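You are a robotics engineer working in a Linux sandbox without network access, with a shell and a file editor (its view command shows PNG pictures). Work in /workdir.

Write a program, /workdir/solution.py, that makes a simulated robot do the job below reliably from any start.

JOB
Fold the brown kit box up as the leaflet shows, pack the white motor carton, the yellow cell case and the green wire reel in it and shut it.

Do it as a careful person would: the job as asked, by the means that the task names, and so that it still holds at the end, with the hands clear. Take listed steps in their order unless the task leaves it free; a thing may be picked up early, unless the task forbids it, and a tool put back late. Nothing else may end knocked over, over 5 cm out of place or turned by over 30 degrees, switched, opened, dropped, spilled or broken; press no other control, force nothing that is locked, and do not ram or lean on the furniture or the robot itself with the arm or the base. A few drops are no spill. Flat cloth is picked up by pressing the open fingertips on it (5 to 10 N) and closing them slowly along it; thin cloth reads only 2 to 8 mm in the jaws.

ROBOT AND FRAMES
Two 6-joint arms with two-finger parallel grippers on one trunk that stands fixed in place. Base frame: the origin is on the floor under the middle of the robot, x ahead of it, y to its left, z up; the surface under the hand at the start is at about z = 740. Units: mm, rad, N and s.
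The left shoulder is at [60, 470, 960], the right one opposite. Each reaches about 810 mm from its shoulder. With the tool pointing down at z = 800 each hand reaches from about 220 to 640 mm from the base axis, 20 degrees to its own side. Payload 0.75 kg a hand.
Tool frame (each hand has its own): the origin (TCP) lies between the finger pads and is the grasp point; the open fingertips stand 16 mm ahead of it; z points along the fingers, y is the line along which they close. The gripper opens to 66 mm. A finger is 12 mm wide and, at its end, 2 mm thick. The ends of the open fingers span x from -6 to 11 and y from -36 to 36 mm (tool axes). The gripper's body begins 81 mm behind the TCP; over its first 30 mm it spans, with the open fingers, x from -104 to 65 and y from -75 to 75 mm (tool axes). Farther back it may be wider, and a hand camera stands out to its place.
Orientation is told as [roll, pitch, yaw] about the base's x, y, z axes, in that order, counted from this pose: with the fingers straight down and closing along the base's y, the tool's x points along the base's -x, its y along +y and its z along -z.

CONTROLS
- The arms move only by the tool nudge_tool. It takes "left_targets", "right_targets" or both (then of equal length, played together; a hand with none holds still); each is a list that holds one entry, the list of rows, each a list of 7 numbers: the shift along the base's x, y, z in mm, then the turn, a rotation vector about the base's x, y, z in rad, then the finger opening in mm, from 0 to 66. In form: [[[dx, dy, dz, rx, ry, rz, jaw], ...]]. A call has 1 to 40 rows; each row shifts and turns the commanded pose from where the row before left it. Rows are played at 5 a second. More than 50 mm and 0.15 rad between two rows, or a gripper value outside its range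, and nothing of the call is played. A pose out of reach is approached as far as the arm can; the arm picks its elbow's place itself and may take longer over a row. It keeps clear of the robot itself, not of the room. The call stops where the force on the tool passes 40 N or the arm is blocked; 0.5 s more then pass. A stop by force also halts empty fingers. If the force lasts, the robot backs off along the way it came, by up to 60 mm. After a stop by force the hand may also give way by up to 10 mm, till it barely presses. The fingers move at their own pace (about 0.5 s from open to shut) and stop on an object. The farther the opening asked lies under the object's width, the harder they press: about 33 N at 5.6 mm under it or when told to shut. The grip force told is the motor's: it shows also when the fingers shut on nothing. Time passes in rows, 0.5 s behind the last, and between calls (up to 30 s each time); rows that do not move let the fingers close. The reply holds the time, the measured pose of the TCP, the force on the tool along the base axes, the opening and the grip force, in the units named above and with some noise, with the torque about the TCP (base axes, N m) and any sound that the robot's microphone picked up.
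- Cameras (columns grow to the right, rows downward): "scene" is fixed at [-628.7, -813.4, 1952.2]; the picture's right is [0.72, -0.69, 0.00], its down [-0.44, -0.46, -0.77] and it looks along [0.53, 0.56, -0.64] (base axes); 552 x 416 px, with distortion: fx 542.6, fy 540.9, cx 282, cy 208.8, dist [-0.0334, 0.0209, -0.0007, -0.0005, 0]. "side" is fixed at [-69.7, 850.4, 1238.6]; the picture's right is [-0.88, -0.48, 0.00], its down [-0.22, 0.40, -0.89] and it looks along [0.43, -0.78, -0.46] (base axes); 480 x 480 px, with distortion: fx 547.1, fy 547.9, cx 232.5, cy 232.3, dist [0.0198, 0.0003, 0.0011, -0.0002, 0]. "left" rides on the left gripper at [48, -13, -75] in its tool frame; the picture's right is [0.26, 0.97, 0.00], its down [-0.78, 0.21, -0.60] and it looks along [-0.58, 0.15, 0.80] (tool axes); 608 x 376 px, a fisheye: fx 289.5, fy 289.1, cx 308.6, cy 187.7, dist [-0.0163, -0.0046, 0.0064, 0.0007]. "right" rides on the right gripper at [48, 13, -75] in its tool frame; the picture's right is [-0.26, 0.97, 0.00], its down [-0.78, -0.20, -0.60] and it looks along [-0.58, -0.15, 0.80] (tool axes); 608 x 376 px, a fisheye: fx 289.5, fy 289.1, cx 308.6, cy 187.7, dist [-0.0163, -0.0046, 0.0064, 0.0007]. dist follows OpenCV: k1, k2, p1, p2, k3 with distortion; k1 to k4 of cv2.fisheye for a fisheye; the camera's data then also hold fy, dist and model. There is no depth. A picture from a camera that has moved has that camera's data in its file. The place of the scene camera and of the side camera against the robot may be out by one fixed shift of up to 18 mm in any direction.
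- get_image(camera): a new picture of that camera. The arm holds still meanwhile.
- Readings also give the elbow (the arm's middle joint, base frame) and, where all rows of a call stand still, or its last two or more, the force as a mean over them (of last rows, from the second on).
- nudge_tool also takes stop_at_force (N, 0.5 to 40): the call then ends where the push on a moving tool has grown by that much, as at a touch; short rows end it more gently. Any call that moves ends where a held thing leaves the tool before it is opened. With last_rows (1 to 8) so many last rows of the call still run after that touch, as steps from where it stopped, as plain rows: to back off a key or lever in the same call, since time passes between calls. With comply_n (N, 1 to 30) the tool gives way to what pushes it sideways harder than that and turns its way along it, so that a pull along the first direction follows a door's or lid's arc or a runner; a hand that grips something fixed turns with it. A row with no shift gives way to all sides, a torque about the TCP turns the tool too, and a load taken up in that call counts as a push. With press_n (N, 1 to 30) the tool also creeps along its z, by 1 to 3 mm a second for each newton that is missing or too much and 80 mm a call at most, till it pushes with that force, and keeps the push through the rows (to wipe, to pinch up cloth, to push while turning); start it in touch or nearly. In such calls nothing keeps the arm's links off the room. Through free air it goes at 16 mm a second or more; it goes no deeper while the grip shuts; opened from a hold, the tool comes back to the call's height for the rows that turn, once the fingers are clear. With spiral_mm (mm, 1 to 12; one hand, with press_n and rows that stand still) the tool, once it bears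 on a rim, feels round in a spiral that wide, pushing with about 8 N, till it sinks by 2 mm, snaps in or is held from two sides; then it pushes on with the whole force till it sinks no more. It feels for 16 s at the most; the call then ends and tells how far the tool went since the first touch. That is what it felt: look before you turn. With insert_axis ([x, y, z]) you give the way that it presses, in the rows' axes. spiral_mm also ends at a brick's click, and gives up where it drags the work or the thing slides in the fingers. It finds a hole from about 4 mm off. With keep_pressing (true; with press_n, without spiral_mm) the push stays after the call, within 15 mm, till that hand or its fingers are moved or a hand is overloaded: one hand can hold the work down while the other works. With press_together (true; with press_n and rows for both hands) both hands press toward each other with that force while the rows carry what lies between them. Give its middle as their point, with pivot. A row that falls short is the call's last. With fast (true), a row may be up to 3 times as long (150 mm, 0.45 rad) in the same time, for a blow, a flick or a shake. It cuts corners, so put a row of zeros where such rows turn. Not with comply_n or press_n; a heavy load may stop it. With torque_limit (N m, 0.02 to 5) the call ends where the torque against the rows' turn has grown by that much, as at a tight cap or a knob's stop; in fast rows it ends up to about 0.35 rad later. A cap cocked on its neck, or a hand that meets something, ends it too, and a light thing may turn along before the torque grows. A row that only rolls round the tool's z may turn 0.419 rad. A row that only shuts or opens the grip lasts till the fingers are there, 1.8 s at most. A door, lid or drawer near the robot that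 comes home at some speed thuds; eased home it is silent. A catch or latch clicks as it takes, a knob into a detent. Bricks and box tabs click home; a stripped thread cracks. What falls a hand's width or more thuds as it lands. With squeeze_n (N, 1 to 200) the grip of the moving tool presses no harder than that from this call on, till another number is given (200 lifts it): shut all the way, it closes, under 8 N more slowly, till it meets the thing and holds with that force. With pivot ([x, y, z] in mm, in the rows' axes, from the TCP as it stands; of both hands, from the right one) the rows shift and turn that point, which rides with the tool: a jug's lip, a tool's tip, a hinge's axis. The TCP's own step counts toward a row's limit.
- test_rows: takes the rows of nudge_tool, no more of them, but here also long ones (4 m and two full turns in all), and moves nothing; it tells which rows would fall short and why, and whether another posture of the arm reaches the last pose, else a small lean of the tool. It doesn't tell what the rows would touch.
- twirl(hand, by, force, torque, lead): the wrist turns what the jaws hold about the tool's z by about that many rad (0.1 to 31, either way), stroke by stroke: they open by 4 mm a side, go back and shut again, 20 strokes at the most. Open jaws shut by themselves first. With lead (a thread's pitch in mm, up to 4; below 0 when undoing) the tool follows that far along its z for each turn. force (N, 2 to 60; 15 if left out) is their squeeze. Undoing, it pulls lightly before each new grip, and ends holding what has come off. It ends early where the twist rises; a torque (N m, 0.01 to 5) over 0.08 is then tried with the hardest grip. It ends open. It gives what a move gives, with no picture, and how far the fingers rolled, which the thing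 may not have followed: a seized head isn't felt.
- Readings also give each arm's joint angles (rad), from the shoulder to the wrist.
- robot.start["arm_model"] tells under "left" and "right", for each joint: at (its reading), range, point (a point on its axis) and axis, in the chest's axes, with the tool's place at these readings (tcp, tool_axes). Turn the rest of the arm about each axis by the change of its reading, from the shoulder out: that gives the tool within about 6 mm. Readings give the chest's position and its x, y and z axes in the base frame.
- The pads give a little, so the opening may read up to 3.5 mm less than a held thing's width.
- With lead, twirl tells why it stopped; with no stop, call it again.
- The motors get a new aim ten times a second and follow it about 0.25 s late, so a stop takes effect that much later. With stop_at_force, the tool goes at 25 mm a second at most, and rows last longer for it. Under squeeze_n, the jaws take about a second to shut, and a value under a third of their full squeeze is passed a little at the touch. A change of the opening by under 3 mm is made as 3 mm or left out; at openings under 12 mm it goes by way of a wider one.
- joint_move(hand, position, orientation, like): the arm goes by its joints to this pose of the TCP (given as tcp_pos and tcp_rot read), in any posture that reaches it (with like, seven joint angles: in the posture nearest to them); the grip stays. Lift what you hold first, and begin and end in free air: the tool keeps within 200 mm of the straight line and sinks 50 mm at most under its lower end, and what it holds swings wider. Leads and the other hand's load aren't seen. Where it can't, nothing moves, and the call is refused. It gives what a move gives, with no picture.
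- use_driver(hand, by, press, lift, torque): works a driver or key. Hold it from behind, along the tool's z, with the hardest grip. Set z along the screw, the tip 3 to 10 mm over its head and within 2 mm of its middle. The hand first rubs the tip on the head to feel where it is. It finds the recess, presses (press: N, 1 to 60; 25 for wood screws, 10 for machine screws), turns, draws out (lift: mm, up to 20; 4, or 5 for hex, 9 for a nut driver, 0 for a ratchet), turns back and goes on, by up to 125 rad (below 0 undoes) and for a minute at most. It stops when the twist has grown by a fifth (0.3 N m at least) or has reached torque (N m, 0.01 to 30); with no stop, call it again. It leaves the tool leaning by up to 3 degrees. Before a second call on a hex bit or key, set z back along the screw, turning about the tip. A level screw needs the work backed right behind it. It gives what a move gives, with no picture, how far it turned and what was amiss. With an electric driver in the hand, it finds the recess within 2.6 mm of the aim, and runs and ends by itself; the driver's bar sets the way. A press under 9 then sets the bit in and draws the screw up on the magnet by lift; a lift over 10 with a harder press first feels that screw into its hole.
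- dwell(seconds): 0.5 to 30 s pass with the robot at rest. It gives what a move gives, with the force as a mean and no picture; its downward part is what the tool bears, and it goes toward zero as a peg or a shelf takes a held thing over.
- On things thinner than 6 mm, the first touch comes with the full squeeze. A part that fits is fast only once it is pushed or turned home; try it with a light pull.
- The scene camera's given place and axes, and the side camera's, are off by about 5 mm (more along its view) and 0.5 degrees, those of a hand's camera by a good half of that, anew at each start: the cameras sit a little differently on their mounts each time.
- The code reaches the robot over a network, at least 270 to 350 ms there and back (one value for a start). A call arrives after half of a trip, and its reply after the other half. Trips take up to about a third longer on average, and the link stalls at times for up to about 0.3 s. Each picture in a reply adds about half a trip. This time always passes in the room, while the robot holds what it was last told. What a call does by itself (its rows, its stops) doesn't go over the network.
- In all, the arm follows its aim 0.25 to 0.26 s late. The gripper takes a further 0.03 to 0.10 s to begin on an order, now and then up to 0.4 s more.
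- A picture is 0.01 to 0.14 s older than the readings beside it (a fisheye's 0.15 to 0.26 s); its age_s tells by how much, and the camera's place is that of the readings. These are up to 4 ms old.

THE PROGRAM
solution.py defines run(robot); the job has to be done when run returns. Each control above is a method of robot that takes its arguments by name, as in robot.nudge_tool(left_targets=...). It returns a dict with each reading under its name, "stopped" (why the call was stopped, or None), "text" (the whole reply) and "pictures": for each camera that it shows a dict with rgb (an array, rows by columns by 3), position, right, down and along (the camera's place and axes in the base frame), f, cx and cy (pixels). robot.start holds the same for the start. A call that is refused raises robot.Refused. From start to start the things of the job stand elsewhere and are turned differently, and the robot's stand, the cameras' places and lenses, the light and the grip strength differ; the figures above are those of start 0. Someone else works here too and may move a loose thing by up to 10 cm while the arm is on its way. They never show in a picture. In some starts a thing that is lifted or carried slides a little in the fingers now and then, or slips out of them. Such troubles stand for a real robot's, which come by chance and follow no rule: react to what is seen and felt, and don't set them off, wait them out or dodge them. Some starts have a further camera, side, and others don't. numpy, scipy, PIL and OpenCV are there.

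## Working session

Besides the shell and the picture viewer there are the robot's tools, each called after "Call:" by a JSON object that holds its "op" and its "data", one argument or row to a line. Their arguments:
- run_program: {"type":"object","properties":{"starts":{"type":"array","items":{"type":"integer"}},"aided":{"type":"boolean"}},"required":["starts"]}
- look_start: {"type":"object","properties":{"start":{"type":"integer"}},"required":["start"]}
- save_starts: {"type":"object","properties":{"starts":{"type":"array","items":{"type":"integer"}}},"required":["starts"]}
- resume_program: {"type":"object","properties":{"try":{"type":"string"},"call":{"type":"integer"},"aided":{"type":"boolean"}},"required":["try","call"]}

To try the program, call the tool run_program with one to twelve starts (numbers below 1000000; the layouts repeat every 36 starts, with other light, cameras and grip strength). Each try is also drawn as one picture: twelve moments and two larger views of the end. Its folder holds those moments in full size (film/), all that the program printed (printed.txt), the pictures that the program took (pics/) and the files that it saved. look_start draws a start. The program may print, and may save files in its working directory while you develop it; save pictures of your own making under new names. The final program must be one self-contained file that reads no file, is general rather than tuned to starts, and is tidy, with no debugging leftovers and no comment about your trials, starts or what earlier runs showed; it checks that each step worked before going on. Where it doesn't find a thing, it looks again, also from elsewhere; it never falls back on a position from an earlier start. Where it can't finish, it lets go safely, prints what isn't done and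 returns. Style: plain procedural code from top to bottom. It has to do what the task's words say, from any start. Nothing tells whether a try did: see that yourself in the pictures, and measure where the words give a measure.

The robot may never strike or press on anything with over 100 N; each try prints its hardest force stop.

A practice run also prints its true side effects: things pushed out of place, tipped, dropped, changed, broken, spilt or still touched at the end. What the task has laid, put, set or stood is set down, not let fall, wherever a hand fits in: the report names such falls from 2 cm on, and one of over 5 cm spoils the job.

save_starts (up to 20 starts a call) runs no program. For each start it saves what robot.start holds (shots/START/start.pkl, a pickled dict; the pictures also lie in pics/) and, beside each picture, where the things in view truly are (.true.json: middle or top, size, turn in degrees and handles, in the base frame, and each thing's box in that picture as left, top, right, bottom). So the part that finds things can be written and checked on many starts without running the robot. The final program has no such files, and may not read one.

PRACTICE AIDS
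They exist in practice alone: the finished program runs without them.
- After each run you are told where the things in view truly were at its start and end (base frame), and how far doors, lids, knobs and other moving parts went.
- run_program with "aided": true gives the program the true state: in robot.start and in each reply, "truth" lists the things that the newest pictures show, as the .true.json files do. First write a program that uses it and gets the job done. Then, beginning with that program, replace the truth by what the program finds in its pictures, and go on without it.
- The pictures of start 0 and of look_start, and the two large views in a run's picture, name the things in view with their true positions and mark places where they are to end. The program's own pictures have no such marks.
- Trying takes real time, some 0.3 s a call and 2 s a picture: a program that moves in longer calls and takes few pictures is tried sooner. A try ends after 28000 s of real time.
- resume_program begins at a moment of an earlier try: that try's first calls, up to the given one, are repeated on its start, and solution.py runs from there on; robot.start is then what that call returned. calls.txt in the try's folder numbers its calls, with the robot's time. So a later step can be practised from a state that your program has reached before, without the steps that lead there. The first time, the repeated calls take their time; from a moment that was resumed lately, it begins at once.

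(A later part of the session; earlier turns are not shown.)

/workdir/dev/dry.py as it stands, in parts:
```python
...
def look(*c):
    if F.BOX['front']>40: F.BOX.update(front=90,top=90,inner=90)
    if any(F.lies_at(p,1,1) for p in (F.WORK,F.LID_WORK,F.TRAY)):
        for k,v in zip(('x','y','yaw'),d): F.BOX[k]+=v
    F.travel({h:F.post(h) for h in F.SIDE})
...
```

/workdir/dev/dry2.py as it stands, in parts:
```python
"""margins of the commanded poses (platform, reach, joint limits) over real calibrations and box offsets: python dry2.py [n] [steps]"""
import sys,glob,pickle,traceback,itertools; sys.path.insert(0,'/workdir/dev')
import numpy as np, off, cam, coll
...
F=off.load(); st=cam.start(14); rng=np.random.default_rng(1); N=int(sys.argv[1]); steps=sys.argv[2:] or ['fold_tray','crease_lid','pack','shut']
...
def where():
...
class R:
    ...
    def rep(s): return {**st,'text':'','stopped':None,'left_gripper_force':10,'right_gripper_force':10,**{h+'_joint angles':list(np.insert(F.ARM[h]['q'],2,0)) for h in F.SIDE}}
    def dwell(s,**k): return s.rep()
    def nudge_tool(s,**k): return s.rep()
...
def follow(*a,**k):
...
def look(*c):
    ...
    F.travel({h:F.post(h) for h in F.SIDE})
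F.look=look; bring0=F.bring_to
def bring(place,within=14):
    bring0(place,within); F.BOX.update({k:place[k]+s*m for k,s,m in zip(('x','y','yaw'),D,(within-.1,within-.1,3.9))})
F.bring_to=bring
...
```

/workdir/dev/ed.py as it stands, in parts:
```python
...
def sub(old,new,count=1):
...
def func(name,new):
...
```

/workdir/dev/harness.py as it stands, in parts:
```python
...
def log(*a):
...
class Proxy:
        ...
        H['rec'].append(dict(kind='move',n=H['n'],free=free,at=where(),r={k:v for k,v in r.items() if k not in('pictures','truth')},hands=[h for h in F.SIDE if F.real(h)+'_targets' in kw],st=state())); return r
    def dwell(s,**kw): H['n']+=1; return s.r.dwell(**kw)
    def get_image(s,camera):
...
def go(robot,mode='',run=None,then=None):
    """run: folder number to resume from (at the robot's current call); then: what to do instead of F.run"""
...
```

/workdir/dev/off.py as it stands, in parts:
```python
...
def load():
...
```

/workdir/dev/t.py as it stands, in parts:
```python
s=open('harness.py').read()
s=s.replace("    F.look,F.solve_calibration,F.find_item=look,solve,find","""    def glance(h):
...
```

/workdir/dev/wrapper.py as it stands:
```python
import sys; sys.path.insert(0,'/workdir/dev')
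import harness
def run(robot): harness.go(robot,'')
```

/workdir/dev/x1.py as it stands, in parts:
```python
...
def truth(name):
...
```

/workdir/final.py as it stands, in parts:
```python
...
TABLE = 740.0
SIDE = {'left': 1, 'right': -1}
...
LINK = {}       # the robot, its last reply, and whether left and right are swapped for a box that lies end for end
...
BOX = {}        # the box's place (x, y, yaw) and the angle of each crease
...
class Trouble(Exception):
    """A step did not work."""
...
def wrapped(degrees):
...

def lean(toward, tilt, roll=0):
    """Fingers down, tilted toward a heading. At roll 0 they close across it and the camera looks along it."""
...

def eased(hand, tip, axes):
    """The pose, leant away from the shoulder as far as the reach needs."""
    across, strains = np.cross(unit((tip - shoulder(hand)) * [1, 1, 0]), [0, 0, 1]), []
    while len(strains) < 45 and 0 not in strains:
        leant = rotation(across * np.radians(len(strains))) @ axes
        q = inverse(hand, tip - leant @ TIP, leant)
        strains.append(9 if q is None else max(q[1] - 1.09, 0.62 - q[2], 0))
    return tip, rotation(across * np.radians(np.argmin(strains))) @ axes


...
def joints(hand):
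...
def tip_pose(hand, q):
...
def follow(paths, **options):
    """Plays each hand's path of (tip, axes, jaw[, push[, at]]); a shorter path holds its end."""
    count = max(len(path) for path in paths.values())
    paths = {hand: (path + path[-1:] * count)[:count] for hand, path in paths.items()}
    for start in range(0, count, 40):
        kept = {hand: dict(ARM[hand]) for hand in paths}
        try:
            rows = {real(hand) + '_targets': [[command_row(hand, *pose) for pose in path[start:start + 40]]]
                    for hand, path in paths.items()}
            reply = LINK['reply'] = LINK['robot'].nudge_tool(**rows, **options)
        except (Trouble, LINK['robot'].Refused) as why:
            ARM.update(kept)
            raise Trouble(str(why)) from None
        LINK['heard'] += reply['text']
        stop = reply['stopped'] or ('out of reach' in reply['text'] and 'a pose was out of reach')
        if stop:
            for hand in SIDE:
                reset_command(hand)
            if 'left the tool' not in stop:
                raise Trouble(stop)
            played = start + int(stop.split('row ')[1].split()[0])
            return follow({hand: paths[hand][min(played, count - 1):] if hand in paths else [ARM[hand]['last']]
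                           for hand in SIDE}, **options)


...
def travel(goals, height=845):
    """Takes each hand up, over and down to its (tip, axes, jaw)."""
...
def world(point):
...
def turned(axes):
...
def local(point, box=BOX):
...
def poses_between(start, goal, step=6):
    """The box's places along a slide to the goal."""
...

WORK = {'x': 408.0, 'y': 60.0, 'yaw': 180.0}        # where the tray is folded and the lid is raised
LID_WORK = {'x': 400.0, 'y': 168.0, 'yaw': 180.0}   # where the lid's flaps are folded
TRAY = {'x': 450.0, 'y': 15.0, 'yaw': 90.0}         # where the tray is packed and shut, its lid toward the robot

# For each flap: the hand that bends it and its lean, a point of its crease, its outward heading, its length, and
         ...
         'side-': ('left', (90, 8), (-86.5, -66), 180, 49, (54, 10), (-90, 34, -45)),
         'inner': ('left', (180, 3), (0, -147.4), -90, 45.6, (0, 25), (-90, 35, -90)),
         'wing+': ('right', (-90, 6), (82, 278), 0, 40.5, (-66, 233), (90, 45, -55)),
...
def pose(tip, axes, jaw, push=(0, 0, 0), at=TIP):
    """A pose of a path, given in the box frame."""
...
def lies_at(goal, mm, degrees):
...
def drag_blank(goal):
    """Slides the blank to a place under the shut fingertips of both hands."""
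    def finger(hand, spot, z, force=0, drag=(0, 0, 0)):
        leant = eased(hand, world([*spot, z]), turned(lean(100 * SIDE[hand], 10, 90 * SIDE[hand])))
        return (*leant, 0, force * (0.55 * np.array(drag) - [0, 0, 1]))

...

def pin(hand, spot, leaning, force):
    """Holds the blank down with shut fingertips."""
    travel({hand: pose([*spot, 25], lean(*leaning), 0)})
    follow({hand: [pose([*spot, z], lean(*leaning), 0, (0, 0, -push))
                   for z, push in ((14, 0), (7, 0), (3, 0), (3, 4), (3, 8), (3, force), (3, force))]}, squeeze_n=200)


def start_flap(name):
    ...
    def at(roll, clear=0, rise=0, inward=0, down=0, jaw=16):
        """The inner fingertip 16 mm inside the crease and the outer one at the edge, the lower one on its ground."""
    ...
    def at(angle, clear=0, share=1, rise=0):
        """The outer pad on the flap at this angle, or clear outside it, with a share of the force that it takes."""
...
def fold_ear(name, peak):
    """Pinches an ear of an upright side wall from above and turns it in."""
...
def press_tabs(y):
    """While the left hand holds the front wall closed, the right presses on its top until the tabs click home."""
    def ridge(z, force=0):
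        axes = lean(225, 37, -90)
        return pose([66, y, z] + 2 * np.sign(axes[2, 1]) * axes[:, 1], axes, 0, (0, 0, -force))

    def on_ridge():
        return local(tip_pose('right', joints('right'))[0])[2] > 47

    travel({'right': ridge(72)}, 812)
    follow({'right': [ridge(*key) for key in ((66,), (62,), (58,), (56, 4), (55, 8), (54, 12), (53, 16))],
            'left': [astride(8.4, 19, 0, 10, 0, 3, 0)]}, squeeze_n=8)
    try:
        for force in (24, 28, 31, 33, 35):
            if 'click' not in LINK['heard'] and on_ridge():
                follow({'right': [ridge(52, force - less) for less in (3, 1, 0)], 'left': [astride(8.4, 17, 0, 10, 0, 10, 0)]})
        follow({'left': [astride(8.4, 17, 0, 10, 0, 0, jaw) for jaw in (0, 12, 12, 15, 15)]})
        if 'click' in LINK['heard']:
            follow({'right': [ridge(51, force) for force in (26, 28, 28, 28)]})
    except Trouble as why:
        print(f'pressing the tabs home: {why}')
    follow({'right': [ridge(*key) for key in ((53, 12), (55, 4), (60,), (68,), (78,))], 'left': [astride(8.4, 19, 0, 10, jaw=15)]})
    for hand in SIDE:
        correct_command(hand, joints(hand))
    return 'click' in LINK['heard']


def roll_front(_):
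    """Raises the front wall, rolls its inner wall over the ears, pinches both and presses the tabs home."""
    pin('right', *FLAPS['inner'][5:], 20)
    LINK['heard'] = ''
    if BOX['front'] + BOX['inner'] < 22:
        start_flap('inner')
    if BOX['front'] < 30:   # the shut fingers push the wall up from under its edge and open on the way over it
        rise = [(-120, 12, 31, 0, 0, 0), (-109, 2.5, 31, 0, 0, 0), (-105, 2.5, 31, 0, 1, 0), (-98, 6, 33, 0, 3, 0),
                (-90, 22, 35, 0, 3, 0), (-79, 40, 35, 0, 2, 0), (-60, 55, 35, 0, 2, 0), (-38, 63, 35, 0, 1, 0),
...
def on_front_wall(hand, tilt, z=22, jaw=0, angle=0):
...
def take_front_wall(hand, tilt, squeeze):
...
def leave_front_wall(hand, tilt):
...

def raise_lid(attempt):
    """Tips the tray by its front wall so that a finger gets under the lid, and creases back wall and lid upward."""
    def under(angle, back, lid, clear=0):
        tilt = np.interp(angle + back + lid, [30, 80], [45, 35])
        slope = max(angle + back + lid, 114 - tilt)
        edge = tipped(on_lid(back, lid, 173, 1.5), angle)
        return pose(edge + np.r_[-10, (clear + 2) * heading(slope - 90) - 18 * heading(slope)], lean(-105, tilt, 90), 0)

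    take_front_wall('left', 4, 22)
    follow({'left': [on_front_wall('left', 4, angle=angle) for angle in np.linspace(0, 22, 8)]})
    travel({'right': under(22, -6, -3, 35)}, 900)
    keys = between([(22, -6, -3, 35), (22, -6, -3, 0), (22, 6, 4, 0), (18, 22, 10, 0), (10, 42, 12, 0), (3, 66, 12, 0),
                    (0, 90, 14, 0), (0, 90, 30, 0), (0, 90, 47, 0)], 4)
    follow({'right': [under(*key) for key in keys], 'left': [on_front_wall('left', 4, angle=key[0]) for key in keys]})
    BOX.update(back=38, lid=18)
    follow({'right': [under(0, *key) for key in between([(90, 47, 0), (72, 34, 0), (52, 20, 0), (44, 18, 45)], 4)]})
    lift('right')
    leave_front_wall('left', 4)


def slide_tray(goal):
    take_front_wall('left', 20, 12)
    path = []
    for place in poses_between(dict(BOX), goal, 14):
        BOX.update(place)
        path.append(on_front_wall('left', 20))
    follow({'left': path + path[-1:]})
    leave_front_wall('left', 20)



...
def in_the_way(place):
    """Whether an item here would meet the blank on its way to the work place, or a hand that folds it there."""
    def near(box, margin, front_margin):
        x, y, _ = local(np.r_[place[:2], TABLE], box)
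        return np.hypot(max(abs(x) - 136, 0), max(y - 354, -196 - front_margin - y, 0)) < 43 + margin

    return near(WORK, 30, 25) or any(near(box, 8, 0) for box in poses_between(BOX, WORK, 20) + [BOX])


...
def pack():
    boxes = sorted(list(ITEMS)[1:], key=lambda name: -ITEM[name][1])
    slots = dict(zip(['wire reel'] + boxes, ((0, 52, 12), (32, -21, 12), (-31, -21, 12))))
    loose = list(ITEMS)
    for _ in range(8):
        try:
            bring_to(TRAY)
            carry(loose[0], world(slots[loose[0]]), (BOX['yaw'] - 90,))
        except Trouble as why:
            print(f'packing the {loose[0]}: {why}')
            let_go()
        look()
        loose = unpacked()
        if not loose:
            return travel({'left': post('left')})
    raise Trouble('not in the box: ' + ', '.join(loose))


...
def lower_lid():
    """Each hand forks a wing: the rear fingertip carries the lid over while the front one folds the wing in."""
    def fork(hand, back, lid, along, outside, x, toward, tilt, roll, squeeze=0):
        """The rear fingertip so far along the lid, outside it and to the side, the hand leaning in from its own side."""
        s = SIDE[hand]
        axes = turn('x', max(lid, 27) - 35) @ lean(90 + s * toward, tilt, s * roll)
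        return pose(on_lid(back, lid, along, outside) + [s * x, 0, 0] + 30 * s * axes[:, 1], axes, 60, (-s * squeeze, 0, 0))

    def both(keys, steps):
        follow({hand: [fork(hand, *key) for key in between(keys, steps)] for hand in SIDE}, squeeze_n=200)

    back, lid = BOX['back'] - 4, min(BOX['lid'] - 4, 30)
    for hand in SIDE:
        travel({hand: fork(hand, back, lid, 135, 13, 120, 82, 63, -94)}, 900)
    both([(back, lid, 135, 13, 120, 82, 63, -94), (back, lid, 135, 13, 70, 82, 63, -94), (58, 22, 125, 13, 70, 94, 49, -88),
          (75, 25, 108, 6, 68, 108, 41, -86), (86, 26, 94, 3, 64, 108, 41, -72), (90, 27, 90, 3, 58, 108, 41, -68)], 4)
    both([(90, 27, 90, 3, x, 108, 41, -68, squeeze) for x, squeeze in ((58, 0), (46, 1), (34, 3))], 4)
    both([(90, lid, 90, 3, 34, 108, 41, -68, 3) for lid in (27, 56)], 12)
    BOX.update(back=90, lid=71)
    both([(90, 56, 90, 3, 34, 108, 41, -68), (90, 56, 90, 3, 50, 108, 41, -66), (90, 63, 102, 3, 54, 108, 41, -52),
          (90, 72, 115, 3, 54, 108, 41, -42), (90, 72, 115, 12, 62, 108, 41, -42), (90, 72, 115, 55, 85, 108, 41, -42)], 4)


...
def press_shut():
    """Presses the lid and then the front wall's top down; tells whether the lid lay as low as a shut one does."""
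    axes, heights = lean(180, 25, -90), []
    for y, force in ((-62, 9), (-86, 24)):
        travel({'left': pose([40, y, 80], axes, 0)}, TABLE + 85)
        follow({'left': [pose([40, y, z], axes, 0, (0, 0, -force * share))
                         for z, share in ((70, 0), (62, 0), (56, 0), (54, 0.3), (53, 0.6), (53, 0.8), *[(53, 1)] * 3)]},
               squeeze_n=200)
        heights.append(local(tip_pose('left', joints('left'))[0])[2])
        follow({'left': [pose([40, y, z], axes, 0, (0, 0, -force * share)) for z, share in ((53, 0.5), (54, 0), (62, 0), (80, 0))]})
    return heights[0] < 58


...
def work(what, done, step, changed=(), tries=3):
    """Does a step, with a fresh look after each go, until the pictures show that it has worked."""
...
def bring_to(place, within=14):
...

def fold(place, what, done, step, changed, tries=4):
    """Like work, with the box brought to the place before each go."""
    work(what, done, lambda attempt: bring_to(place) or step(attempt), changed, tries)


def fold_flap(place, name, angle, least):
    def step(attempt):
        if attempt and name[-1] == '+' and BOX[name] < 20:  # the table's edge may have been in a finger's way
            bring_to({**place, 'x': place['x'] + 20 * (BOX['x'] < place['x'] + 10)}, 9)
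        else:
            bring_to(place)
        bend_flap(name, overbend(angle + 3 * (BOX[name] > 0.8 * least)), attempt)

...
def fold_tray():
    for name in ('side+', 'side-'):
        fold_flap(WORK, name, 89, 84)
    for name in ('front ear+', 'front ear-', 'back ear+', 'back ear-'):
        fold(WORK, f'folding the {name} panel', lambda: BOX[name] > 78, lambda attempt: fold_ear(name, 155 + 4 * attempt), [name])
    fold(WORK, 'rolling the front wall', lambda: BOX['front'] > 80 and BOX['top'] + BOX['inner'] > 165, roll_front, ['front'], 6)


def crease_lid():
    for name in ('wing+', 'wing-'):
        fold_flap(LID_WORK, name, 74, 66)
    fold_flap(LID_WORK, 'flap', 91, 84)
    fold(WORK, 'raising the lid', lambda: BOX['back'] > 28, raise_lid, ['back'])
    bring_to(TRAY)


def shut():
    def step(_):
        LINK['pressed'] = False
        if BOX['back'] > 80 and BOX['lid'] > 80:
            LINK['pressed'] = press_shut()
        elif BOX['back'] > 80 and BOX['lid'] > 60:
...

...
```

```bash
cd /workdir/dev; cat > /tmp/e2.py <<'E'
import sys; sys.path.insert(0,'/workdir/dev')
from ed import *
sub("""WORK = {'x': 408.0, 'y': 60.0, 'yaw': 180.0}        # where the tray is folded and the lid is raised
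LID_WORK = {'x': 400.0, 'y': 168.0, 'yaw': 180.0}   # where the lid's flaps are folded
TRAY = {'x': 450.0, 'y': 15.0, 'yaw': 90.0}         # where the tray is packed and shut, its lid toward the robot
""","""WORK = {'x': 408.0, 'y': 64.0, 'yaw': 180.0}        # where the side walls and the lid are raised
FRONT_WORK = {'x': 432.0, 'y': 48.0, 'yaw': 180.0}  # where the ears are folded and the front wall is rolled
LID_WORK = {'x': 400.0, 'y': 168.0, 'yaw': 180.0}   # where the lid's flaps are folded
TRAY = {'x': 454.0, 'y': 15.0, 'yaw': 90.0}         # where the tray is packed and shut, its lid toward the robot
""")
sub("(0, 25), (-90, 35, -90))","(0, 25), (-90, 35, -82))")
func('lies_at','''def lies_at(goal, within):
    return max(abs(BOX['x'] - goal['x']), abs(BOX['y'] - goal['y']), 3.6 * abs(wrapped(BOX['yaw'] - goal['yaw']))) < within
''')
sub("turned(lean(100 * SIDE[hand], 10, 90 * SIDE[hand])))","lean(-80 * SIDE[hand], 10, 90 * SIDE[hand]))")
func('pin','''def pin(hand, spot, leaning, force):
    """Holds the blank down with shut fingertips."""
    axes = eased(hand, world([*spot, 3]), turned(lean(*leaning)))[1]
    travel({hand: (world([*spot, 25]), axes, 0)})
    follow({hand: [(world([*spot, z]), axes, 0, (0, 0, -push))
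                   for z, push in ((14, 0), (7, 0), (3, 0), (3, 4), (3, 8), (3, force), (3, force))]}, squeeze_n=200)
''')
sub("lean(225, 37, -90)","lean(225, 34, -90)")
sub("back, lid = BOX['back'] - 4, min(BOX['lid'] - 4, 30)","back, lid = BOX['back'] - 2, min(BOX['lid'] - 2, 30)")
sub("""    axes, heights = lean(180, 25, -90), []
    for y, force in ((-62, 9), (-86, 24)):
        travel({'left': pose([40, y, 80], axes, 0)}, TABLE + 85)
        follow({'left': [pose([40, y, z], axes, 0, (0, 0, -force * share))
                         for z, share in ((70, 0), (62, 0), (56, 0), (54, 0.3), (53, 0.6), (53, 0.8), *[(53, 1)] * 3)]},
               squeeze_n=200)
        heights.append(local(tip_pose('left', joints('left'))[0])[2])
        follow({'left': [pose([40, y, z], axes, 0, (0, 0, -force * share)) for z, share in ((53, 0.5), (54, 0), (62, 0), (80, 0))]})
""","""    def at(z, share=0):
        return world([40, y, z]), axes, 0, (0, 0, -force * share)

    axes, heights = eased('left', world([40, -86, 35]), turned(lean(180, 25, -90)))[1], []
    for y, force in ((-62, 9), (-86, 24)):
        travel({'left': at(80)}, TABLE + 85)
        follow({'left': [at(70), at(62), at(56), at(54, 0.3), at(53, 0.6), at(53, 0.8)] + [at(53, 1)] * 3}, squeeze_n=200)
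        heights.append(local(tip_pose('left', joints('left'))[0])[2])
        follow({'left': [at(53, 0.5), at(54), at(62), at(80)]})
""")
func('bring_to','''def bring_to(place, within=10):
    """Slides the box to a place, where it lies within the hands' reach and clear of the robot's stand."""
    try:
        work('sliding the box into place', lambda: lies_at(place, within),
             lambda _: (slide_tray if BOX['front'] > 80 else drag_blank)(place), tries=6)
    except Trouble:
        if not lies_at(place, 16):
            raise
''')
func('fold','''def fold(place, what, done, step, changed, tries=4):
    """Like work, with the box brought to the place before each go."""
    work(what, done, lambda attempt: bring_to(place, 7 if attempt else 10) or step(attempt), changed, tries)
''')
sub("""            bring_to({**place, 'x': place['x'] + 20 * (BOX['x'] < place['x'] + 10)}, 9)
        else:
            bring_to(place)
""","""            bring_to({**place, 'x': place['x'] + 20 * (BOX['x'] < place['x'] + 10)}, 8)
        else:
            bring_to(place, 7 if attempt else 10)
""")
sub("""        fold(WORK, f'folding the {name} panel', lambda: BOX[name] > 78, lambda attempt: fold_ear(name, 155 + 4 * attempt), [name])
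    fold(WORK, 'rolling the front wall', lambda: BOX['front'] > 80 and BOX['top'] + BOX['inner'] > 165, roll_front, ['front'], 6)
""","""        fold(FRONT_WORK, f'folding the {name} panel', lambda: BOX[name] > 78,
             lambda attempt: fold_ear(name, 155 + 4 * attempt), [name])
    fold(FRONT_WORK, 'rolling the front wall', lambda: BOX['front'] > 80 and BOX['top'] + BOX['inner'] > 165,
         lambda _: roll_front(), ['front'], 6)
""")
sub("def roll_front(_):","def roll_front():")
sub("def raise_lid(attempt):","def raise_lid():")
sub("lambda: BOX['back'] > 28, raise_lid, ['back'])","lambda: BOX['back'] > 28, lambda _: raise_lid(), ['back'])")
sub("""    def step(_):
        LINK['pressed'] = False""","""    def step(attempt):
        LINK['pressed'] = False""")
sub("""            bring_to(TRAY)
            lower_lid()""","""            bring_to({**TRAY, 'x': TRAY['x'] + 8 * min(attempt, 2)}, 7)   # the stand may have been in a hand's way
            lower_lid()""")
sub("""            reply = LINK['reply'] = LINK['robot'].nudge_tool(**rows, **options)
""","""            if 'would fall short' in LINK['robot'].test_rows(**rows)['text']:
                raise Trouble('a pose is out of reach')
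            reply = LINK['reply'] = LINK['robot'].nudge_tool(**rows, **options)
""")
sub("return near(WORK, 30, 25) or any(near(box, 8, 0) for box in poses_between(BOX, WORK, 20) + [BOX])","return near(WORK, 30, 25) or any(near(box, 8, 0) for box in poses_between(BOX, WORK, 20) + [BOX, FRONT_WORK])")
E
python /tmp/e2.py
python - <<'E'
s=open('dry2.py').read()
s=s.replace("    def dwell(s,**k)","    def test_rows(s,**k): return {'text':''}\n    def dwell(s,**k)").replace("def bring(place,within=14)","def bring(place,within=10)").replace("(within-.1,within-.1,3.9)","(within-.1,within-.1,within/3.65)")
s=s.replace("    look()\n    try:","""    if steps[0]=='drag':
        b=cam.truth(RUN%36)['brown kit box']; m=abs(F.wrapped(b['yaw']))<90; F.BOX.update(x=b['centre'][0]+(RUN>35)*rng.uniform(-60,60),y=b['centre'][1]*(-1 if m else 1)+(RUN>35)*rng.uniform(-70,70),yaw=180-b['yaw'] if m else b['yaw']); F.drag=lambda:F.drag_blank(F.WORK)
    look()
    try:""")
open('dry2.py','w').write(s)
s=open('mock.py').read(); s=s.replace("    def dwell(s,","    def test_rows(s,**k): return {'text':''}\n    def dwell(s,"); open('mock.py','w').write(s)
s=open('dry.py').read(); s=s.replace("F.lies_at(p,1,1) for p in (F.WORK,","F.lies_at(p,1) for p in (F.WORK,F.FRONT_WORK,"); open('dry.py','w').write(s)
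s=open('harness.py').read(); s=s.replace("    def dwell(s,**kw)","""    def test_rows(s,**kw):
        r=s.r.test_rows(**kw); H['n']+=1
        if 'fall short' in r['text']: log(H['n'],where(),'TEST',r['text'][:300])
        elif not H.get('shown'): H['shown']=1; log('test says',r['text'][:300])
        return r
    def dwell(s,**kw)"""); open('harness.py','w').write(s)
import off; off.load()
E
(python dry2.py 52 fold_tray > /tmp/a.txt; python dry2.py 108 drag >> /tmp/a.txt) &  python dry2.py 52 crease_lid pack shut > /tmp/b.txt; python dry.py >> /tmp/b.txt; wait; cat /tmp/a.txt /tmp/b.txt
```

```text
start_flap side+ r          platform  min 6 under 10: 2/52  under 0: 0 [-1.   0.  -0.5]
start_flap side- l +1       limit     min -1 under 0: 2/52  under 0: 2 [ 1. -1. -1.]
press_tabs  r               platform  min -5 under 10: 10/52  under 0: 1 [-0.7  0.2  0.4]
press_tabs  r +1            limit     min -7 under 0: 16/52  under 0: 16 [ 0.4  0.8 -0.7]
bend_flap side- l +1        ik        min -1 under 0: 2/52  under 0: 2 [ 1. -1. -1.]
start_flap wing+ r          platform  min 2 under 10: 5/52  under 0: 0 [-1.   0.  -0.8]
pin wing- l                 platform  min 3 under 10: 4/52  under 0: 0 [-0.8 -0.8 -0.5]
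start_flap wing- r +1       limit     min -0 under 0: 1/52  under 0: 1 [ 1. -1.  1.]
lower_lid  l                platform  min 5 under 10: 1/52  under 0: 0 [-1. -1.  1.]
take_front_wall  l +1       ik        min -1 under 0: 7/52  under 0: 7 [ 0.7 -0.6 -0.7]
start_flap wing- r +1       ik        min -1 under 0: 3/52  under 0: 3 [0.7 0.3 1. ]
bend_flap wing- r +1        ik        min -1 under 0: 3/52  under 0: 3 [0.7 0.3 1. ]
take_front_wall  l far      ik        min -1 under 0: 2/52  under 0: 2 [ 1. -1. -1.]
work 1337 ['aim hands 19 eye f-']
start_flap 909 ['aim hands 19 d405 wrist']
bend_flap 951 ['aim hands 19 d405 rail']
bend_flap 958 ['aim hands 20 d405 rail']
raise_lid 1100 ['aim hands 20 rail f-']
ok 219 calls 560
```

```bash
cd /workdir/dev; cat > /tmp/e3.py <<'E'
import sys; sys.path.insert(0,'/workdir/dev')
from ed import *
sub('''def eased(hand, tip, axes):
    """The pose, leant away from the shoulder as far as the reach needs."""''','''def eased(hand, tip, axes, pitch=1.09):
    """The pose, leant away from the shoulder as far as it takes to keep the upper arm's pitch within this bound."""''')
sub("max(q[1] - 1.09,","max(q[1] - pitch,")
sub("""    def ridge(z, force=0):
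        axes = lean(225, 34, -90)
        return pose([66, y, z] + 2 * np.sign(axes[2, 1]) * axes[:, 1], axes, 0, (0, 0, -force))
""","""    def ridge(z, force=0):
        return world([66, y, z]) + 2 * np.sign(axes[2, 1]) * axes[:, 1], axes, 0, (0, 0, -force)
""")
sub("    travel({'right': ridge(72)}, 812)","    axes = eased('right', world([66, y, 52]), turned(lean(225, 32, -90)), 1.0)[1]\n    travel({'right': ridge(72)}, 812)")
sub("FRONT_WORK = {'x': 432.0, 'y': 48.0,","FRONT_WORK = {'x': 432.0, 'y': 42.0,")
sub("take_front_wall('left', 20, 12)","take_front_wall('left', 26, 12)"); sub("on_front_wall('left', 20)","on_front_wall('left', 26)"); sub("leave_front_wall('left', 20)","leave_front_wall('left', 26)")
E
python /tmp/e3.py; python -c "import off; off.load()"; python dry2.py 52 fold_tray > /tmp/a.txt &  python dry2.py 52 crease_lid pack shut > /tmp/b.txt; python dry.py >> /tmp/b.txt; wait; cat /tmp/a.txt /tmp/b.txt; cp wrapper.py ../solution.py
```

```text
start_flap side+ r          platform  min 6 under 10: 2/52  under 0: 0 [-1.   0.  -0.5]
start_flap side- l +1       limit     min -1 under 0: 2/52  under 0: 2 [ 1. -1. -1.]
press_tabs  r               platform  min -5 under 10: 9/52  under 0: 1 [-0.7  0.3  0.3]
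bend_flap side- l +1        ik        min -1 under 0: 2/52  under 0: 2 [ 1. -1. -1.]
start_flap wing+ r          platform  min 2 under 10: 5/52  under 0: 0 [-1.   0.  -0.8]
pin wing- l                 platform  min 3 under 10: 4/52  under 0: 0 [-0.8 -0.8 -0.5]
start_flap wing- r +1       limit     min -0 under 0: 1/52  under 0: 1 [ 1. -1.  1.]
lower_lid  l                platform  min 5 under 10: 1/52  under 0: 0 [-1. -1.  1.]
start_flap wing- r +1       ik        min -1 under 0: 3/52  under 0: 3 [0.7 0.3 1. ]
bend_flap wing- r +1        ik        min -1 under 0: 3/52  under 0: 3 [0.7 0.3 1. ]
take_front_wall  l +1       ik        min -1 under 0: 2/52  under 0: 2 [ 1. -1. -1.]
press_tabs 1006 ['aim hands 20 eye f-']
work 1337 ['aim hands 19 eye f-']
start_flap 909 ['aim hands 19 d405 wrist']
bend_flap 951 ['aim hands 19 d405 rail']
bend_flap 958 ['aim hands 20 d405 rail']
raise_lid 1100 ['aim hands 20 rail f-']
ok 219 calls 562
```

Call:
{"op": "run_program", "data": {
  "starts": [47,16,19,20,21,22,23,24,25,26],
  "aided": true
}}

```text
start 47: the program ran to its end; ended at 1191 s after 607 calls; force stops 0; side effects: none; picture: runs/101_start47/film.png
truly, at the start (base frame, mm): brown kit box middle [456.0, 160.0, 741.0], turned 179.0 degrees; white motor carton middle [634.0, 448.0, 755.0], turned -137.0 degrees; brown kit box inside top [456.0, 158.0, 743.0], turned 179.0 degrees; yellow cell case middle [437.0, -360.0, 751.0], turned -99.0 degrees; green wire reel middle [503.0, 499.0, 754.0], turned -91.0 degrees; brown kit box inner wall middle [459.0, 332.0, 741.0], turned to 0.0 degrees (shut 90.0, open 0.0); brown kit box wall top middle [458.0, 304.0, 741.0], turned to -0.0 degrees (shut 90.0, open 0.0); brown kit box right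 front ear middle [347.0, 279.0, 741.0], turned to -0.0 degrees (shut 90.0, open 0.0); brown kit box front wall middle [458.0, 276.0, 741.0], turned to -0.0 degrees (shut 90.0, open 0.0); brown kit box right lid wing middle [351.0, -69.0, 741.0], turned to 0.0 degrees (shut 90.0, open 0.0); brown kit box right back ear middle [343.0, 46.0, 741.0], turned to 0.0 degrees (shut 90.0, open 0.0); brown kit box lid middle [452.0, -67.0, 741.0], turned to 0.0 degrees (shut 90.0, open 0.0); brown kit box left front ear middle [569.0, 276.0, 741.0], turned to -0.0 degrees (shut 90.0, open 0.0); brown kit box back wall middle [454.0, 44.0, 741.0], turned to -0.0 degrees (shut 90.0, open 0.0); brown kit box right side middle [345.0, 162.0, 741.0], turned to 0.0 degrees (shut 90.0, open 0.0); brown kit box lid flap middle [450.0, -174.0, 741.0], turned to 0.0 degrees (shut 90.0, open 0.0)
truly, at the end (base frame, mm): brown kit box middle [460.0, 9.0, 741.0], turned 92.0 degrees; white motor carton middle [477.0, 41.0, 758.0], turned 2.0 degrees; brown kit box inside top [459.0, 9.0, 743.0], turned 92.0 degrees; yellow cell case middle [475.0, -24.0, 754.0], turned 1.0 degrees; green wire reel middle [405.0, 8.0, 757.0], turned -89.0 degrees; brown kit box left lid wing middle [461.0, -74.0, 769.0], turned to 88.1 degrees (shut 90.0, open 0.0); brown kit box left side middle [463.0, -77.0, 766.0], turned to 91.3 degrees (shut 90.0, open 0.0); brown kit box right lid wing middle [455.0, 91.0, 769.0], turned to 88.0 degrees (shut 90.0, open 0.0); brown kit box right side middle [458.0, 95.0, 766.0], turned to 90.9 degrees (shut 90.0, open 0.0); brown kit box left back ear middle [374.0, -52.0, 765.0], turned to 89.6 degrees (shut 90.0, open 0.0); brown kit box right back ear middle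 [370.0, 65.0, 766.0], turned to 89.6 degrees (shut 90.0, open 0.0); brown kit box lid middle [455.0, 9.0, 788.0], turned to 91.8 degrees (shut 90.0, open 0.0); brown kit box left front ear middle [550.0, -45.0, 765.0], turned to 89.6 degrees (shut 90.0, open 0.0); brown kit box right front ear middle [547.0, 68.0, 766.0], turned to 89.6 degrees (shut 90.0, open 0.0); brown kit box back wall middle [369.0, 6.0, 766.0], turned to 89.8 degrees (shut 90.0, open 0.0); brown kit box wall top middle [549.0, 11.0, 791.0], turned to 87.5 degrees (shut 90.0, open 0.0)
truly, parts that move: brown kit box inner wall turns from 90 (shut) to 0 (open) degrees: 0 at the start, 0 to 140.7 on the way, 91.6 at the end; brown kit box wall top turns from 90 (shut) to 0 (open) degrees: -0 at the start, -0 to 94.8 on the way, 87.5 at the end; brown kit box right front ear turns from 90 (shut) to 0 (open) degrees: -0 at the start, -73.6 to 154.3 on the way, 89.6 at the end; brown kit box front wall turns from 90 (shut) to 0 (open) degrees: -0 at the start, -3.1 to 90.7 on the way, 89.4 at the end; brown kit box right lid wing turns from 90 (shut) to 0 (open) degrees: 0 at the start, 0 to 130.3 on the way, 88 at the end; brown kit box right back ear turns from 90 (shut) to 0 (open) degrees: 0 at the start, -73.5 to 154.8 on the way, 89.6 at the end; brown kit box lid turns from 90 (shut) to 0 (open) degrees: 0 at the start, -1.1 to 91.9 on the way, 91.8 at the end; brown kit box left front ear turns from 90 (shut) to 0 (open) degrees: -0 at the start, -76.3 to 155.7 on the way, 89.6 at the end
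The box is folded, packed and shut.

start 16: the program ran to its end; ended at 1627 s after 877 calls; force stops 1, the hardest at 40 N; side effects: none; picture: runs/101_start16/film.png
truly, at the start (base frame, mm): brown kit box middle [477.0, 26.0, 741.0], turned -178.0 degrees; white motor carton middle [307.0, 267.0, 755.0], turned 98.0 degrees; brown kit box inside top [477.0, 25.0, 743.0], turned -178.0 degrees; yellow cell case middle [329.0, -467.0, 751.0], turned 97.0 degrees; green wire reel middle [425.0, 259.0, 754.0], turned 21.0 degrees; brown kit box right back ear middle [369.0, -92.0, 741.0], turned to 0.0 degrees (shut 90.0, open 0.0); brown kit box right lid wing middle [382.0, -207.0, 741.0], turned to 0.0 degrees (shut 90.0, open 0.0); brown kit box right front ear middle [362.0, 141.0, 741.0], turned to -0.0 degrees (shut 90.0, open 0.0); brown kit box back wall middle [480.0, -90.0, 741.0], turned to -0.0 degrees (shut 90.0, open 0.0); brown kit box right side middle [366.0, 23.0, 741.0], turned to 0.0 degrees (shut 90.0, open 0.0); brown kit box lid middle [483.0, -201.0, 741.0], turned to 0.0 degrees (shut 90.0, open 0.0); brown kit box front wall middle [473.0, 143.0, 741.0], turned to -0.0 degrees (shut 90.0, open 0.0); brown kit box wall top middle [473.0, 171.0, 741.0], turned to -0.0 degrees (shut 90.0, open 0.0); brown kit box inner wall middle [472.0, 198.0, 741.0], turned to 0.0 degrees (shut 90.0, open 0.0); brown kit box lid flap middle [487.0, -307.0, 741.0], turned to 0.0 degrees (shut 90.0, open 0.0); brown kit box left lid wing middle [585.0, -201.0, 741.0], turned to 0.0 degrees (shut 90.0, open 0.0)
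truly, at the end (base frame, mm): brown kit box middle [377.0, 165.0, 741.0], turned 175.0 degrees; white motor carton middle [309.0, 376.0, 755.0], turned 151.0 degrees; brown kit box inside top [377.0, 163.0, 743.0], turned 175.0 degrees; yellow cell case middle [329.0, -467.0, 751.0], turned 97.0 degrees; green wire reel middle [434.0, 375.0, 754.0], turned 51.0 degrees; brown kit box inner wall middle [388.0, 280.0, 783.0], turned to 77.2 degrees (shut 90.0, open 0.0); brown kit box wall top middle [390.0, 300.0, 768.0], turned to 45.4 degrees (shut 90.0, open 0.0); brown kit box left front ear middle [443.0, 247.0, 767.0], turned to 89.2 degrees (shut 90.0, open 0.0); brown kit box front wall middle [388.0, 278.0, 753.0], turned to 27.8 degrees (shut 90.0, open 0.0); brown kit box right front ear middle [328.0, 259.0, 767.0], turned to 88.8 degrees (shut 90.0, open 0.0); brown kit box lid flap middle [347.0, -145.0, 761.0], turned to 97.2 degrees (shut 90.0, open 0.0); brown kit box left side middle [464.0, 156.0, 766.0], turned to 87.5 degrees (shut 90.0, open 0.0); brown kit box right side middle [290.0, 173.0, 766.0], turned to 89.0 degrees (shut 90.0, open 0.0); brown kit box left lid wing middle [441.0, -73.0, 760.0], turned to 78.3 degrees (shut 90.0, open 0.0); brown kit box left back ear middle [428.0, 70.0, 767.0], turned to 87.6 degrees (shut 90.0, open 0.0); brown kit box right back ear middle [309.0, 81.0, 766.0], turned to 86.5 degrees (shut 90.0, open 0.0)
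truly, parts that move: brown kit box right back ear turns from 90 (shut) to 0 (open) degrees: 0 at the start, -72.6 to 154.5 on the way, 86.5 at the end; brown kit box right lid wing turns from 90 (shut) to 0 (open) degrees: 0 at the start, 0 to 129.7 on the way, 73 at the end; brown kit box right front ear turns from 90 (shut) to 0 (open) degrees: -0 at the start, -72.6 to 154.9 on the way, 88.8 at the end; brown kit box back wall turns from 90 (shut) to 0 (open) degrees: -0 at the start, -2.6 to 1.8 on the way, -0 at the end; brown kit box right side turns from 90 (shut) to 0 (open) degrees: 0 at the start, 0 to 159.1 on the way, 89 at the end; brown kit box lid turns from 90 (shut) to 0 (open) degrees: 0 at the start, -1.5 to 2.1 on the way, 0 at the end; brown kit box front wall turns from 90 (shut) to 0 (open) degrees: -0 at the start, -5.5 to 90.7 on the way, 27.8 at the end; brown kit box wall top turns from 90 (shut) to 0 (open) degrees: -0 at the start, -0 to 81.3 on the way, 45.4 at the end
pressing the tabs home: stopped in row 3 (right hand): the force on the tool passed its limit at 40 N (the readings are from after the stop); the commanded pose is now the measured one
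folding the wing+ panel: the wing+ panel slipped from the fingers
folding the wing+ panel: the wing+ panel slipped from the fingers
folding the wing+ panel: the wing+ panel slipped from the fingers
sliding the box into place: the front wall is not between the fingers
sliding the box into place: the front wall is not between the fingers
sliding the box into place: the front wall is not between the fingers
sliding the box into place: the front wall is not between the fingers
sliding the box into place: the front wall is not between the fingers
sliding the box into place: the front wall is not between the fingers
sliding the box into place: the front wall is not between the fingers
raising the lid: sliding the box into place did not work
sliding the box into place: the front wall is not between the fingers
sliding the box into place: the front wall is not between the fingers
sliding the box into place: the front wall is not between the fingers
sliding the box into place: the front wall is not between the fingers
sliding the box into place: the front wall is not between the fingers
sliding the box into place: the front wall is not between the fingers
raising the lid: sliding the box into place did not work
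sliding the box into place: the front wall is not between the fingers
sliding the box into place: the front wall is not between the fingers
sliding the box into place: the front wall is not between the fingers
sliding the box into place: the front wall is not between the fingers
sliding the box into place: the front wall is not between the fingers
sliding the box into place: the front wall is not between the fingers
raising the lid: sliding the box into place did not work
sliding the box into place: the front wall is not between the fingers
sliding the box into place: the front wall is not between the fingers
sliding the box into place: the front wall is not between the fingers
sliding the box into place: the front wall is not between the fingers
sliding the box into place: the front wall is not between the fingers
sliding the box into place: the front wall is not between the fingers
raising the lid: sliding the box into place did not work
Not done: raising the lid did not work.

start 19: the program ran to its end; ended at 1365 s after 732 calls; force stops 0; side effects: none; picture: runs/101_start19/film.png
truly, at the start (base frame, mm): brown kit box middle [347.0, 132.0, 741.0], turned -177.0 degrees; white motor carton middle [327.0, 372.0, 755.0], turned 163.0 degrees; brown kit box inside top [347.0, 130.0, 743.0], turned -177.0 degrees; yellow cell case middle [319.0, -289.0, 751.0], turned 30.0 degrees; green wire reel middle [347.0, 499.0, 754.0], turned 62.0 degrees; brown kit box right back ear middle [241.0, 11.0, 741.0], turned to 0.0 degrees (shut 90.0, open 0.0); brown kit box back wall middle [352.0, 16.0, 741.0], turned to -0.0 degrees (shut 90.0, open 0.0); brown kit box right lid wing middle [257.0, -103.0, 741.0], turned to 0.0 degrees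 (shut 90.0, open 0.0); brown kit box lid middle [358.0, -95.0, 741.0], turned to 0.0 degrees (shut 90.0, open 0.0); brown kit box inner wall middle [339.0, 303.0, 741.0], turned to 0.0 degrees (shut 90.0, open 0.0); brown kit box right side middle [236.0, 126.0, 741.0], turned to 0.0 degrees (shut 90.0, open 0.0); brown kit box wall top middle [340.0, 276.0, 741.0], turned to -0.0 degrees (shut 90.0, open 0.0); brown kit box left back ear middle [463.0, 21.0, 741.0], turned to 0.0 degrees (shut 90.0, open 0.0); brown kit box front wall middle [341.0, 248.0, 741.0], turned to -0.0 degrees (shut 90.0, open 0.0); brown kit box left lid wing middle [459.0, -94.0, 741.0], turned to 0.0 degrees (shut 90.0, open 0.0); brown kit box left front ear middle [452.0, 254.0, 741.0], turned to -0.0 degrees (shut 90.0, open 0.0)
truly, at the end (base frame, mm): brown kit box middle [462.0, 11.0, 741.0], turned 93.0 degrees; white motor carton middle [478.0, 42.0, 758.0], turned 3.0 degrees; brown kit box inside top [460.0, 11.0, 743.0], turned 93.0 degrees; yellow cell case middle [479.0, -21.0, 754.0], turned -178.0 degrees; green wire reel middle [407.0, 8.0, 757.0], turned 65.0 degrees; brown kit box left lid wing middle [463.0, -72.0, 770.0], turned to 88.1 degrees (shut 90.0, open 0.0); brown kit box left side middle [466.0, -75.0, 766.0], turned to 91.3 degrees (shut 90.0, open 0.0); brown kit box right lid wing middle [454.0, 93.0, 770.0], turned to 87.9 degrees (shut 90.0, open 0.0); brown kit box right side middle [458.0, 97.0, 766.0], turned to 90.4 degrees (shut 90.0, open 0.0); brown kit box left back ear middle [377.0, -52.0, 765.0], turned to 89.5 degrees (shut 90.0, open 0.0); brown kit box right back ear middle [371.0, 65.0, 766.0], turned to 89.5 degrees (shut 90.0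, open 0.0); brown kit box right front ear middle [547.0, 72.0, 766.0], turned to 89.6 degrees (shut 90.0, open 0.0); brown kit box lid middle [456.0, 11.0, 789.0], turned to 92.7 degrees (shut 90.0, open 0.0); brown kit box left front ear middle [553.0, -41.0, 765.0], turned to 89.6 degrees (shut 90.0, open 0.0); brown kit box back wall middle [370.0, 6.0, 766.0], turned to 88.4 degrees (shut 90.0, open 0.0); brown kit box wall top middle [550.0, 15.0, 791.0], turned to 84.2 degrees (shut 90.0, open 0.0)
truly, parts that move: brown kit box right back ear turns from 90 (shut) to 0 (open) degrees: 0 at the start, -73.7 to 154.9 on the way, 89.5 at the end; brown kit box back wall turns from 90 (shut) to 0 (open) degrees: -0 at the start, -3 to 90.5 on the way, 88.4 at the end; brown kit box right lid wing turns from 90 (shut) to 0 (open) degrees: 0 at the start, 0 to 132.8 on the way, 87.9 at the end; brown kit box lid turns from 90 (shut) to 0 (open) degrees: 0 at the start, -1 to 92.7 on the way, 92.7 at the end; brown kit box inner wall turns from 90 (shut) to 0 (open) degrees: 0 at the start, 0 to 137.8 on the way, 94.9 at the end; brown kit box right side turns from 90 (shut) to 0 (open) degrees: 0 at the start, 0 to 159.5 on the way, 90.4 at the end; brown kit box wall top turns from 90 (shut) to 0 (open) degrees: -0 at the start, -0 to 91.3 on the way, 84.2 at the end; brown kit box left back ear turns from 90 (shut) to 0 (open) degrees: 0 at the start, -75.4 to 155.5 on the way, 89.5 at the end
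folding the side+ panel: the side+ panel slipped from the fingers
folding the side+ panel: the side+ panel slipped from the fingers
The box is folded, packed and shut.

start 20: the program ran to its end; ended at 1324 s after 718 calls; force stops 0; side effects: none; picture: runs/101_start20/film.png
truly, at the start (base frame, mm): brown kit box middle [470.0, 195.0, 741.0], turned 156.0 degrees; white motor carton middle [656.0, 337.0, 755.0], turned 106.0 degrees; brown kit box inside top [469.0, 194.0, 743.0], turned 156.0 degrees; yellow cell case middle [459.0, -307.0, 751.0], turned -147.0 degrees; green wire reel middle [365.0, 370.0, 754.0], turned -65.0 degrees; brown kit box right lid wing middle [283.0, 26.0, 741.0], turned to 0.0 degrees (shut 90.0, open 0.0); brown kit box lid middle [377.0, -12.0, 741.0], turned to 0.0 degrees (shut 90.0, open 0.0); brown kit box lid flap middle [333.0, -109.0, 741.0], turned to 0.0 degrees (shut 90.0, open 0.0); brown kit box right back ear middle [321.0, 135.0, 741.0], turned to 0.0 degrees (shut 90.0, open 0.0); brown kit box back wall middle [422.0, 89.0, 741.0], turned to -0.0 degrees (shut 90.0, open 0.0); brown kit box right front ear middle [417.0, 348.0, 741.0], turned to -0.0 degrees (shut 90.0, open 0.0); brown kit box left lid wing middle [468.0, -57.0, 741.0], turned to 0.0 degrees (shut 90.0, open 0.0); brown kit box right side middle [368.0, 241.0, 741.0], turned to 0.0 degrees (shut 90.0, open 0.0); brown kit box wall top middle [529.0, 327.0, 741.0], turned to -0.0 degrees (shut 90.0, open 0.0); brown kit box front wall middle [517.0, 301.0, 741.0], turned to -0.0 degrees (shut 90.0, open 0.0); brown kit box inner wall middle [540.0, 352.0, 741.0], turned to 0.0 degrees (shut 90.0, open 0.0)
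truly, at the end (base frame, mm): brown kit box middle [452.0, 10.0, 741.0], turned 91.0 degrees; white motor carton middle [472.0, 42.0, 758.0], turned 0.0 degrees; brown kit box inside top [451.0, 10.0, 743.0], turned 91.0 degrees; yellow cell case middle [470.0, -22.0, 754.0], turned 1.0 degrees; green wire reel middle [401.0, 8.0, 757.0], turned -50.0 degrees; brown kit box right lid wing middle [449.0, 92.0, 769.0], turned to 88.0 degrees (shut 90.0, open 0.0); brown kit box right side middle [451.0, 96.0, 766.0], turned to 90.7 degrees (shut 90.0, open 0.0); brown kit box left lid wing middle [451.0, -73.0, 769.0], turned to 88.1 degrees (shut 90.0, open 0.0); brown kit box left side middle [454.0, -76.0, 766.0], turned to 91.3 degrees (shut 90.0, open 0.0); brown kit box right back ear middle [363.0, 67.0, 766.0], turned to 89.6 degrees (shut 90.0, open 0.0); brown kit box left back ear middle [365.0, -50.0, 765.0], turned to 89.6 degrees (shut 90.0, open 0.0); brown kit box right front ear middle [540.0, 68.0, 766.0], turned to 89.6 degrees (shut 90.0, open 0.0); brown kit box lid middle [447.0, 10.0, 788.0], turned to 91.9 degrees (shut 90.0, open 0.0); brown kit box left front ear middle [542.0, -45.0, 765.0], turned to 89.6 degrees (shut 90.0, open 0.0); brown kit box back wall middle [361.0, 8.0, 766.0], turned to 89.9 degrees (shut 90.0, open 0.0); brown kit box wall top middle [541.0, 11.0, 791.0], turned to 87.9 degrees (shut 90.0, open 0.0)
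truly, parts that move: brown kit box right lid wing turns from 90 (shut) to 0 (open) degrees: 0 at the start, 0 to 132.2 on the way, 88 at the end; brown kit box lid turns from 90 (shut) to 0 (open) degrees: 0 at the start, -1.1 to 91.9 on the way, 91.9 at the end; brown kit box lid flap turns from 90 (shut) to 0 (open) degrees: 0 at the start, 0 to 168.7 on the way, 97.7 at the end; brown kit box right back ear turns from 90 (shut) to 0 (open) degrees: 0 at the start, -74.5 to 154.5 on the way, 89.6 at the end; brown kit box back wall turns from 90 (shut) to 0 (open) degrees: -0 at the start, -2.3 to 90.5 on the way, 89.9 at the end; brown kit box right front ear turns from 90 (shut) to 0 (open) degrees: -0 at the start, -74.5 to 154.3 on the way, 89.6 at the end; brown kit box left lid wing turns from 90 (shut) to 0 (open) degrees: 0 at the start, 0 to 135.9 on the way, 88.1 at the end; brown kit box right side turns from 90 (shut) to 0 (open) degrees: 0 at the start, 0 to 159.7 on the way, 90.7 at the end
The box is folded, packed and shut.

start 21: the program ran to its end; ended at 1301 s after 711 calls; force stops 0; side effects: none; picture: runs/101_start21/film.png
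truly, at the start (base frame, mm): brown kit box middle [381.0, 94.0, 741.0], turned -173.0 degrees; white motor carton middle [355.0, 332.0, 755.0], turned 76.0 degrees; brown kit box inside top [381.0, 92.0, 743.0], turned -173.0 degrees; yellow cell case middle [362.0, -436.0, 751.0], turned -22.0 degrees; green wire reel middle [327.0, 449.0, 754.0], turned -23.0 degrees; brown kit box inner wall middle [361.0, 264.0, 741.0], turned to 0.0 degrees (shut 90.0, open 0.0); brown kit box wall top middle [364.0, 237.0, 741.0], turned to -0.0 degrees (shut 90.0, open 0.0); brown kit box right back ear middle [284.0, -34.0, 741.0], turned to 0.0 degrees (shut 90.0, open 0.0); brown kit box front wall middle [367.0, 209.0, 741.0], turned to -0.0 degrees (shut 90.0, open 0.0); brown kit box right front ear middle [257.0, 197.0, 741.0], turned to -0.0 degrees (shut 90.0, open 0.0); brown kit box right lid wing middle [307.0, -147.0, 741.0], turned to 0.0 degrees (shut 90.0, open 0.0); brown kit box back wall middle [394.0, -22.0, 741.0], turned to -0.0 degrees (shut 90.0, open 0.0); brown kit box left front ear middle [477.0, 223.0, 741.0], turned to -0.0 degrees (shut 90.0, open 0.0); brown kit box right side middle [270.0, 81.0, 741.0], turned to 0.0 degrees (shut 90.0, open 0.0); brown kit box lid middle [407.0, -132.0, 741.0], turned to 0.0 degrees (shut 90.0, open 0.0); brown kit box left side middle [491.0, 106.0, 741.0], turned to 0.0 degrees (shut 90.0, open 0.0)
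truly, at the end (base frame, mm): brown kit box middle [465.0, 5.0, 741.0], turned 90.0 degrees; white motor carton middle [483.0, 39.0, 758.0], turned 0.0 degrees; brown kit box inside top [464.0, 5.0, 743.0], turned 90.0 degrees; yellow cell case middle [483.0, -27.0, 754.0], turned 180.0 degrees; green wire reel middle [412.0, 6.0, 757.0], turned -22.0 degrees; brown kit box left lid wing middle [463.0, -77.0, 769.0], turned to 88.1 degrees (shut 90.0, open 0.0); brown kit box left side middle [466.0, -81.0, 766.0], turned to 91.3 degrees (shut 90.0, open 0.0); brown kit box right lid wing middle [462.0, 88.0, 769.0], turned to 88.0 degrees (shut 90.0, open 0.0); brown kit box right side middle [465.0, 91.0, 766.0], turned to 90.7 degrees (shut 90.0, open 0.0); brown kit box left back ear middle [377.0, -54.0, 765.0], turned to 89.6 degrees (shut 90.0, open 0.0); brown kit box right back ear middle [377.0, 63.0, 766.0], turned to 89.6 degrees (shut 90.0, open 0.0); brown kit box lid middle [460.0, 5.0, 788.0], turned to 92.2 degrees (shut 90.0, open 0.0); brown kit box right front ear middle [553.0, 63.0, 766.0], turned to 89.6 degrees (shut 90.0, open 0.0); brown kit box left front ear middle [554.0, -51.0, 765.0], turned to 89.6 degrees (shut 90.0, open 0.0); brown kit box back wall middle [373.0, 5.0, 766.0], turned to 89.5 degrees (shut 90.0, open 0.0); brown kit box wall top middle [554.0, 6.0, 791.0], turned to 89.3 degrees (shut 90.0, open 0.0)
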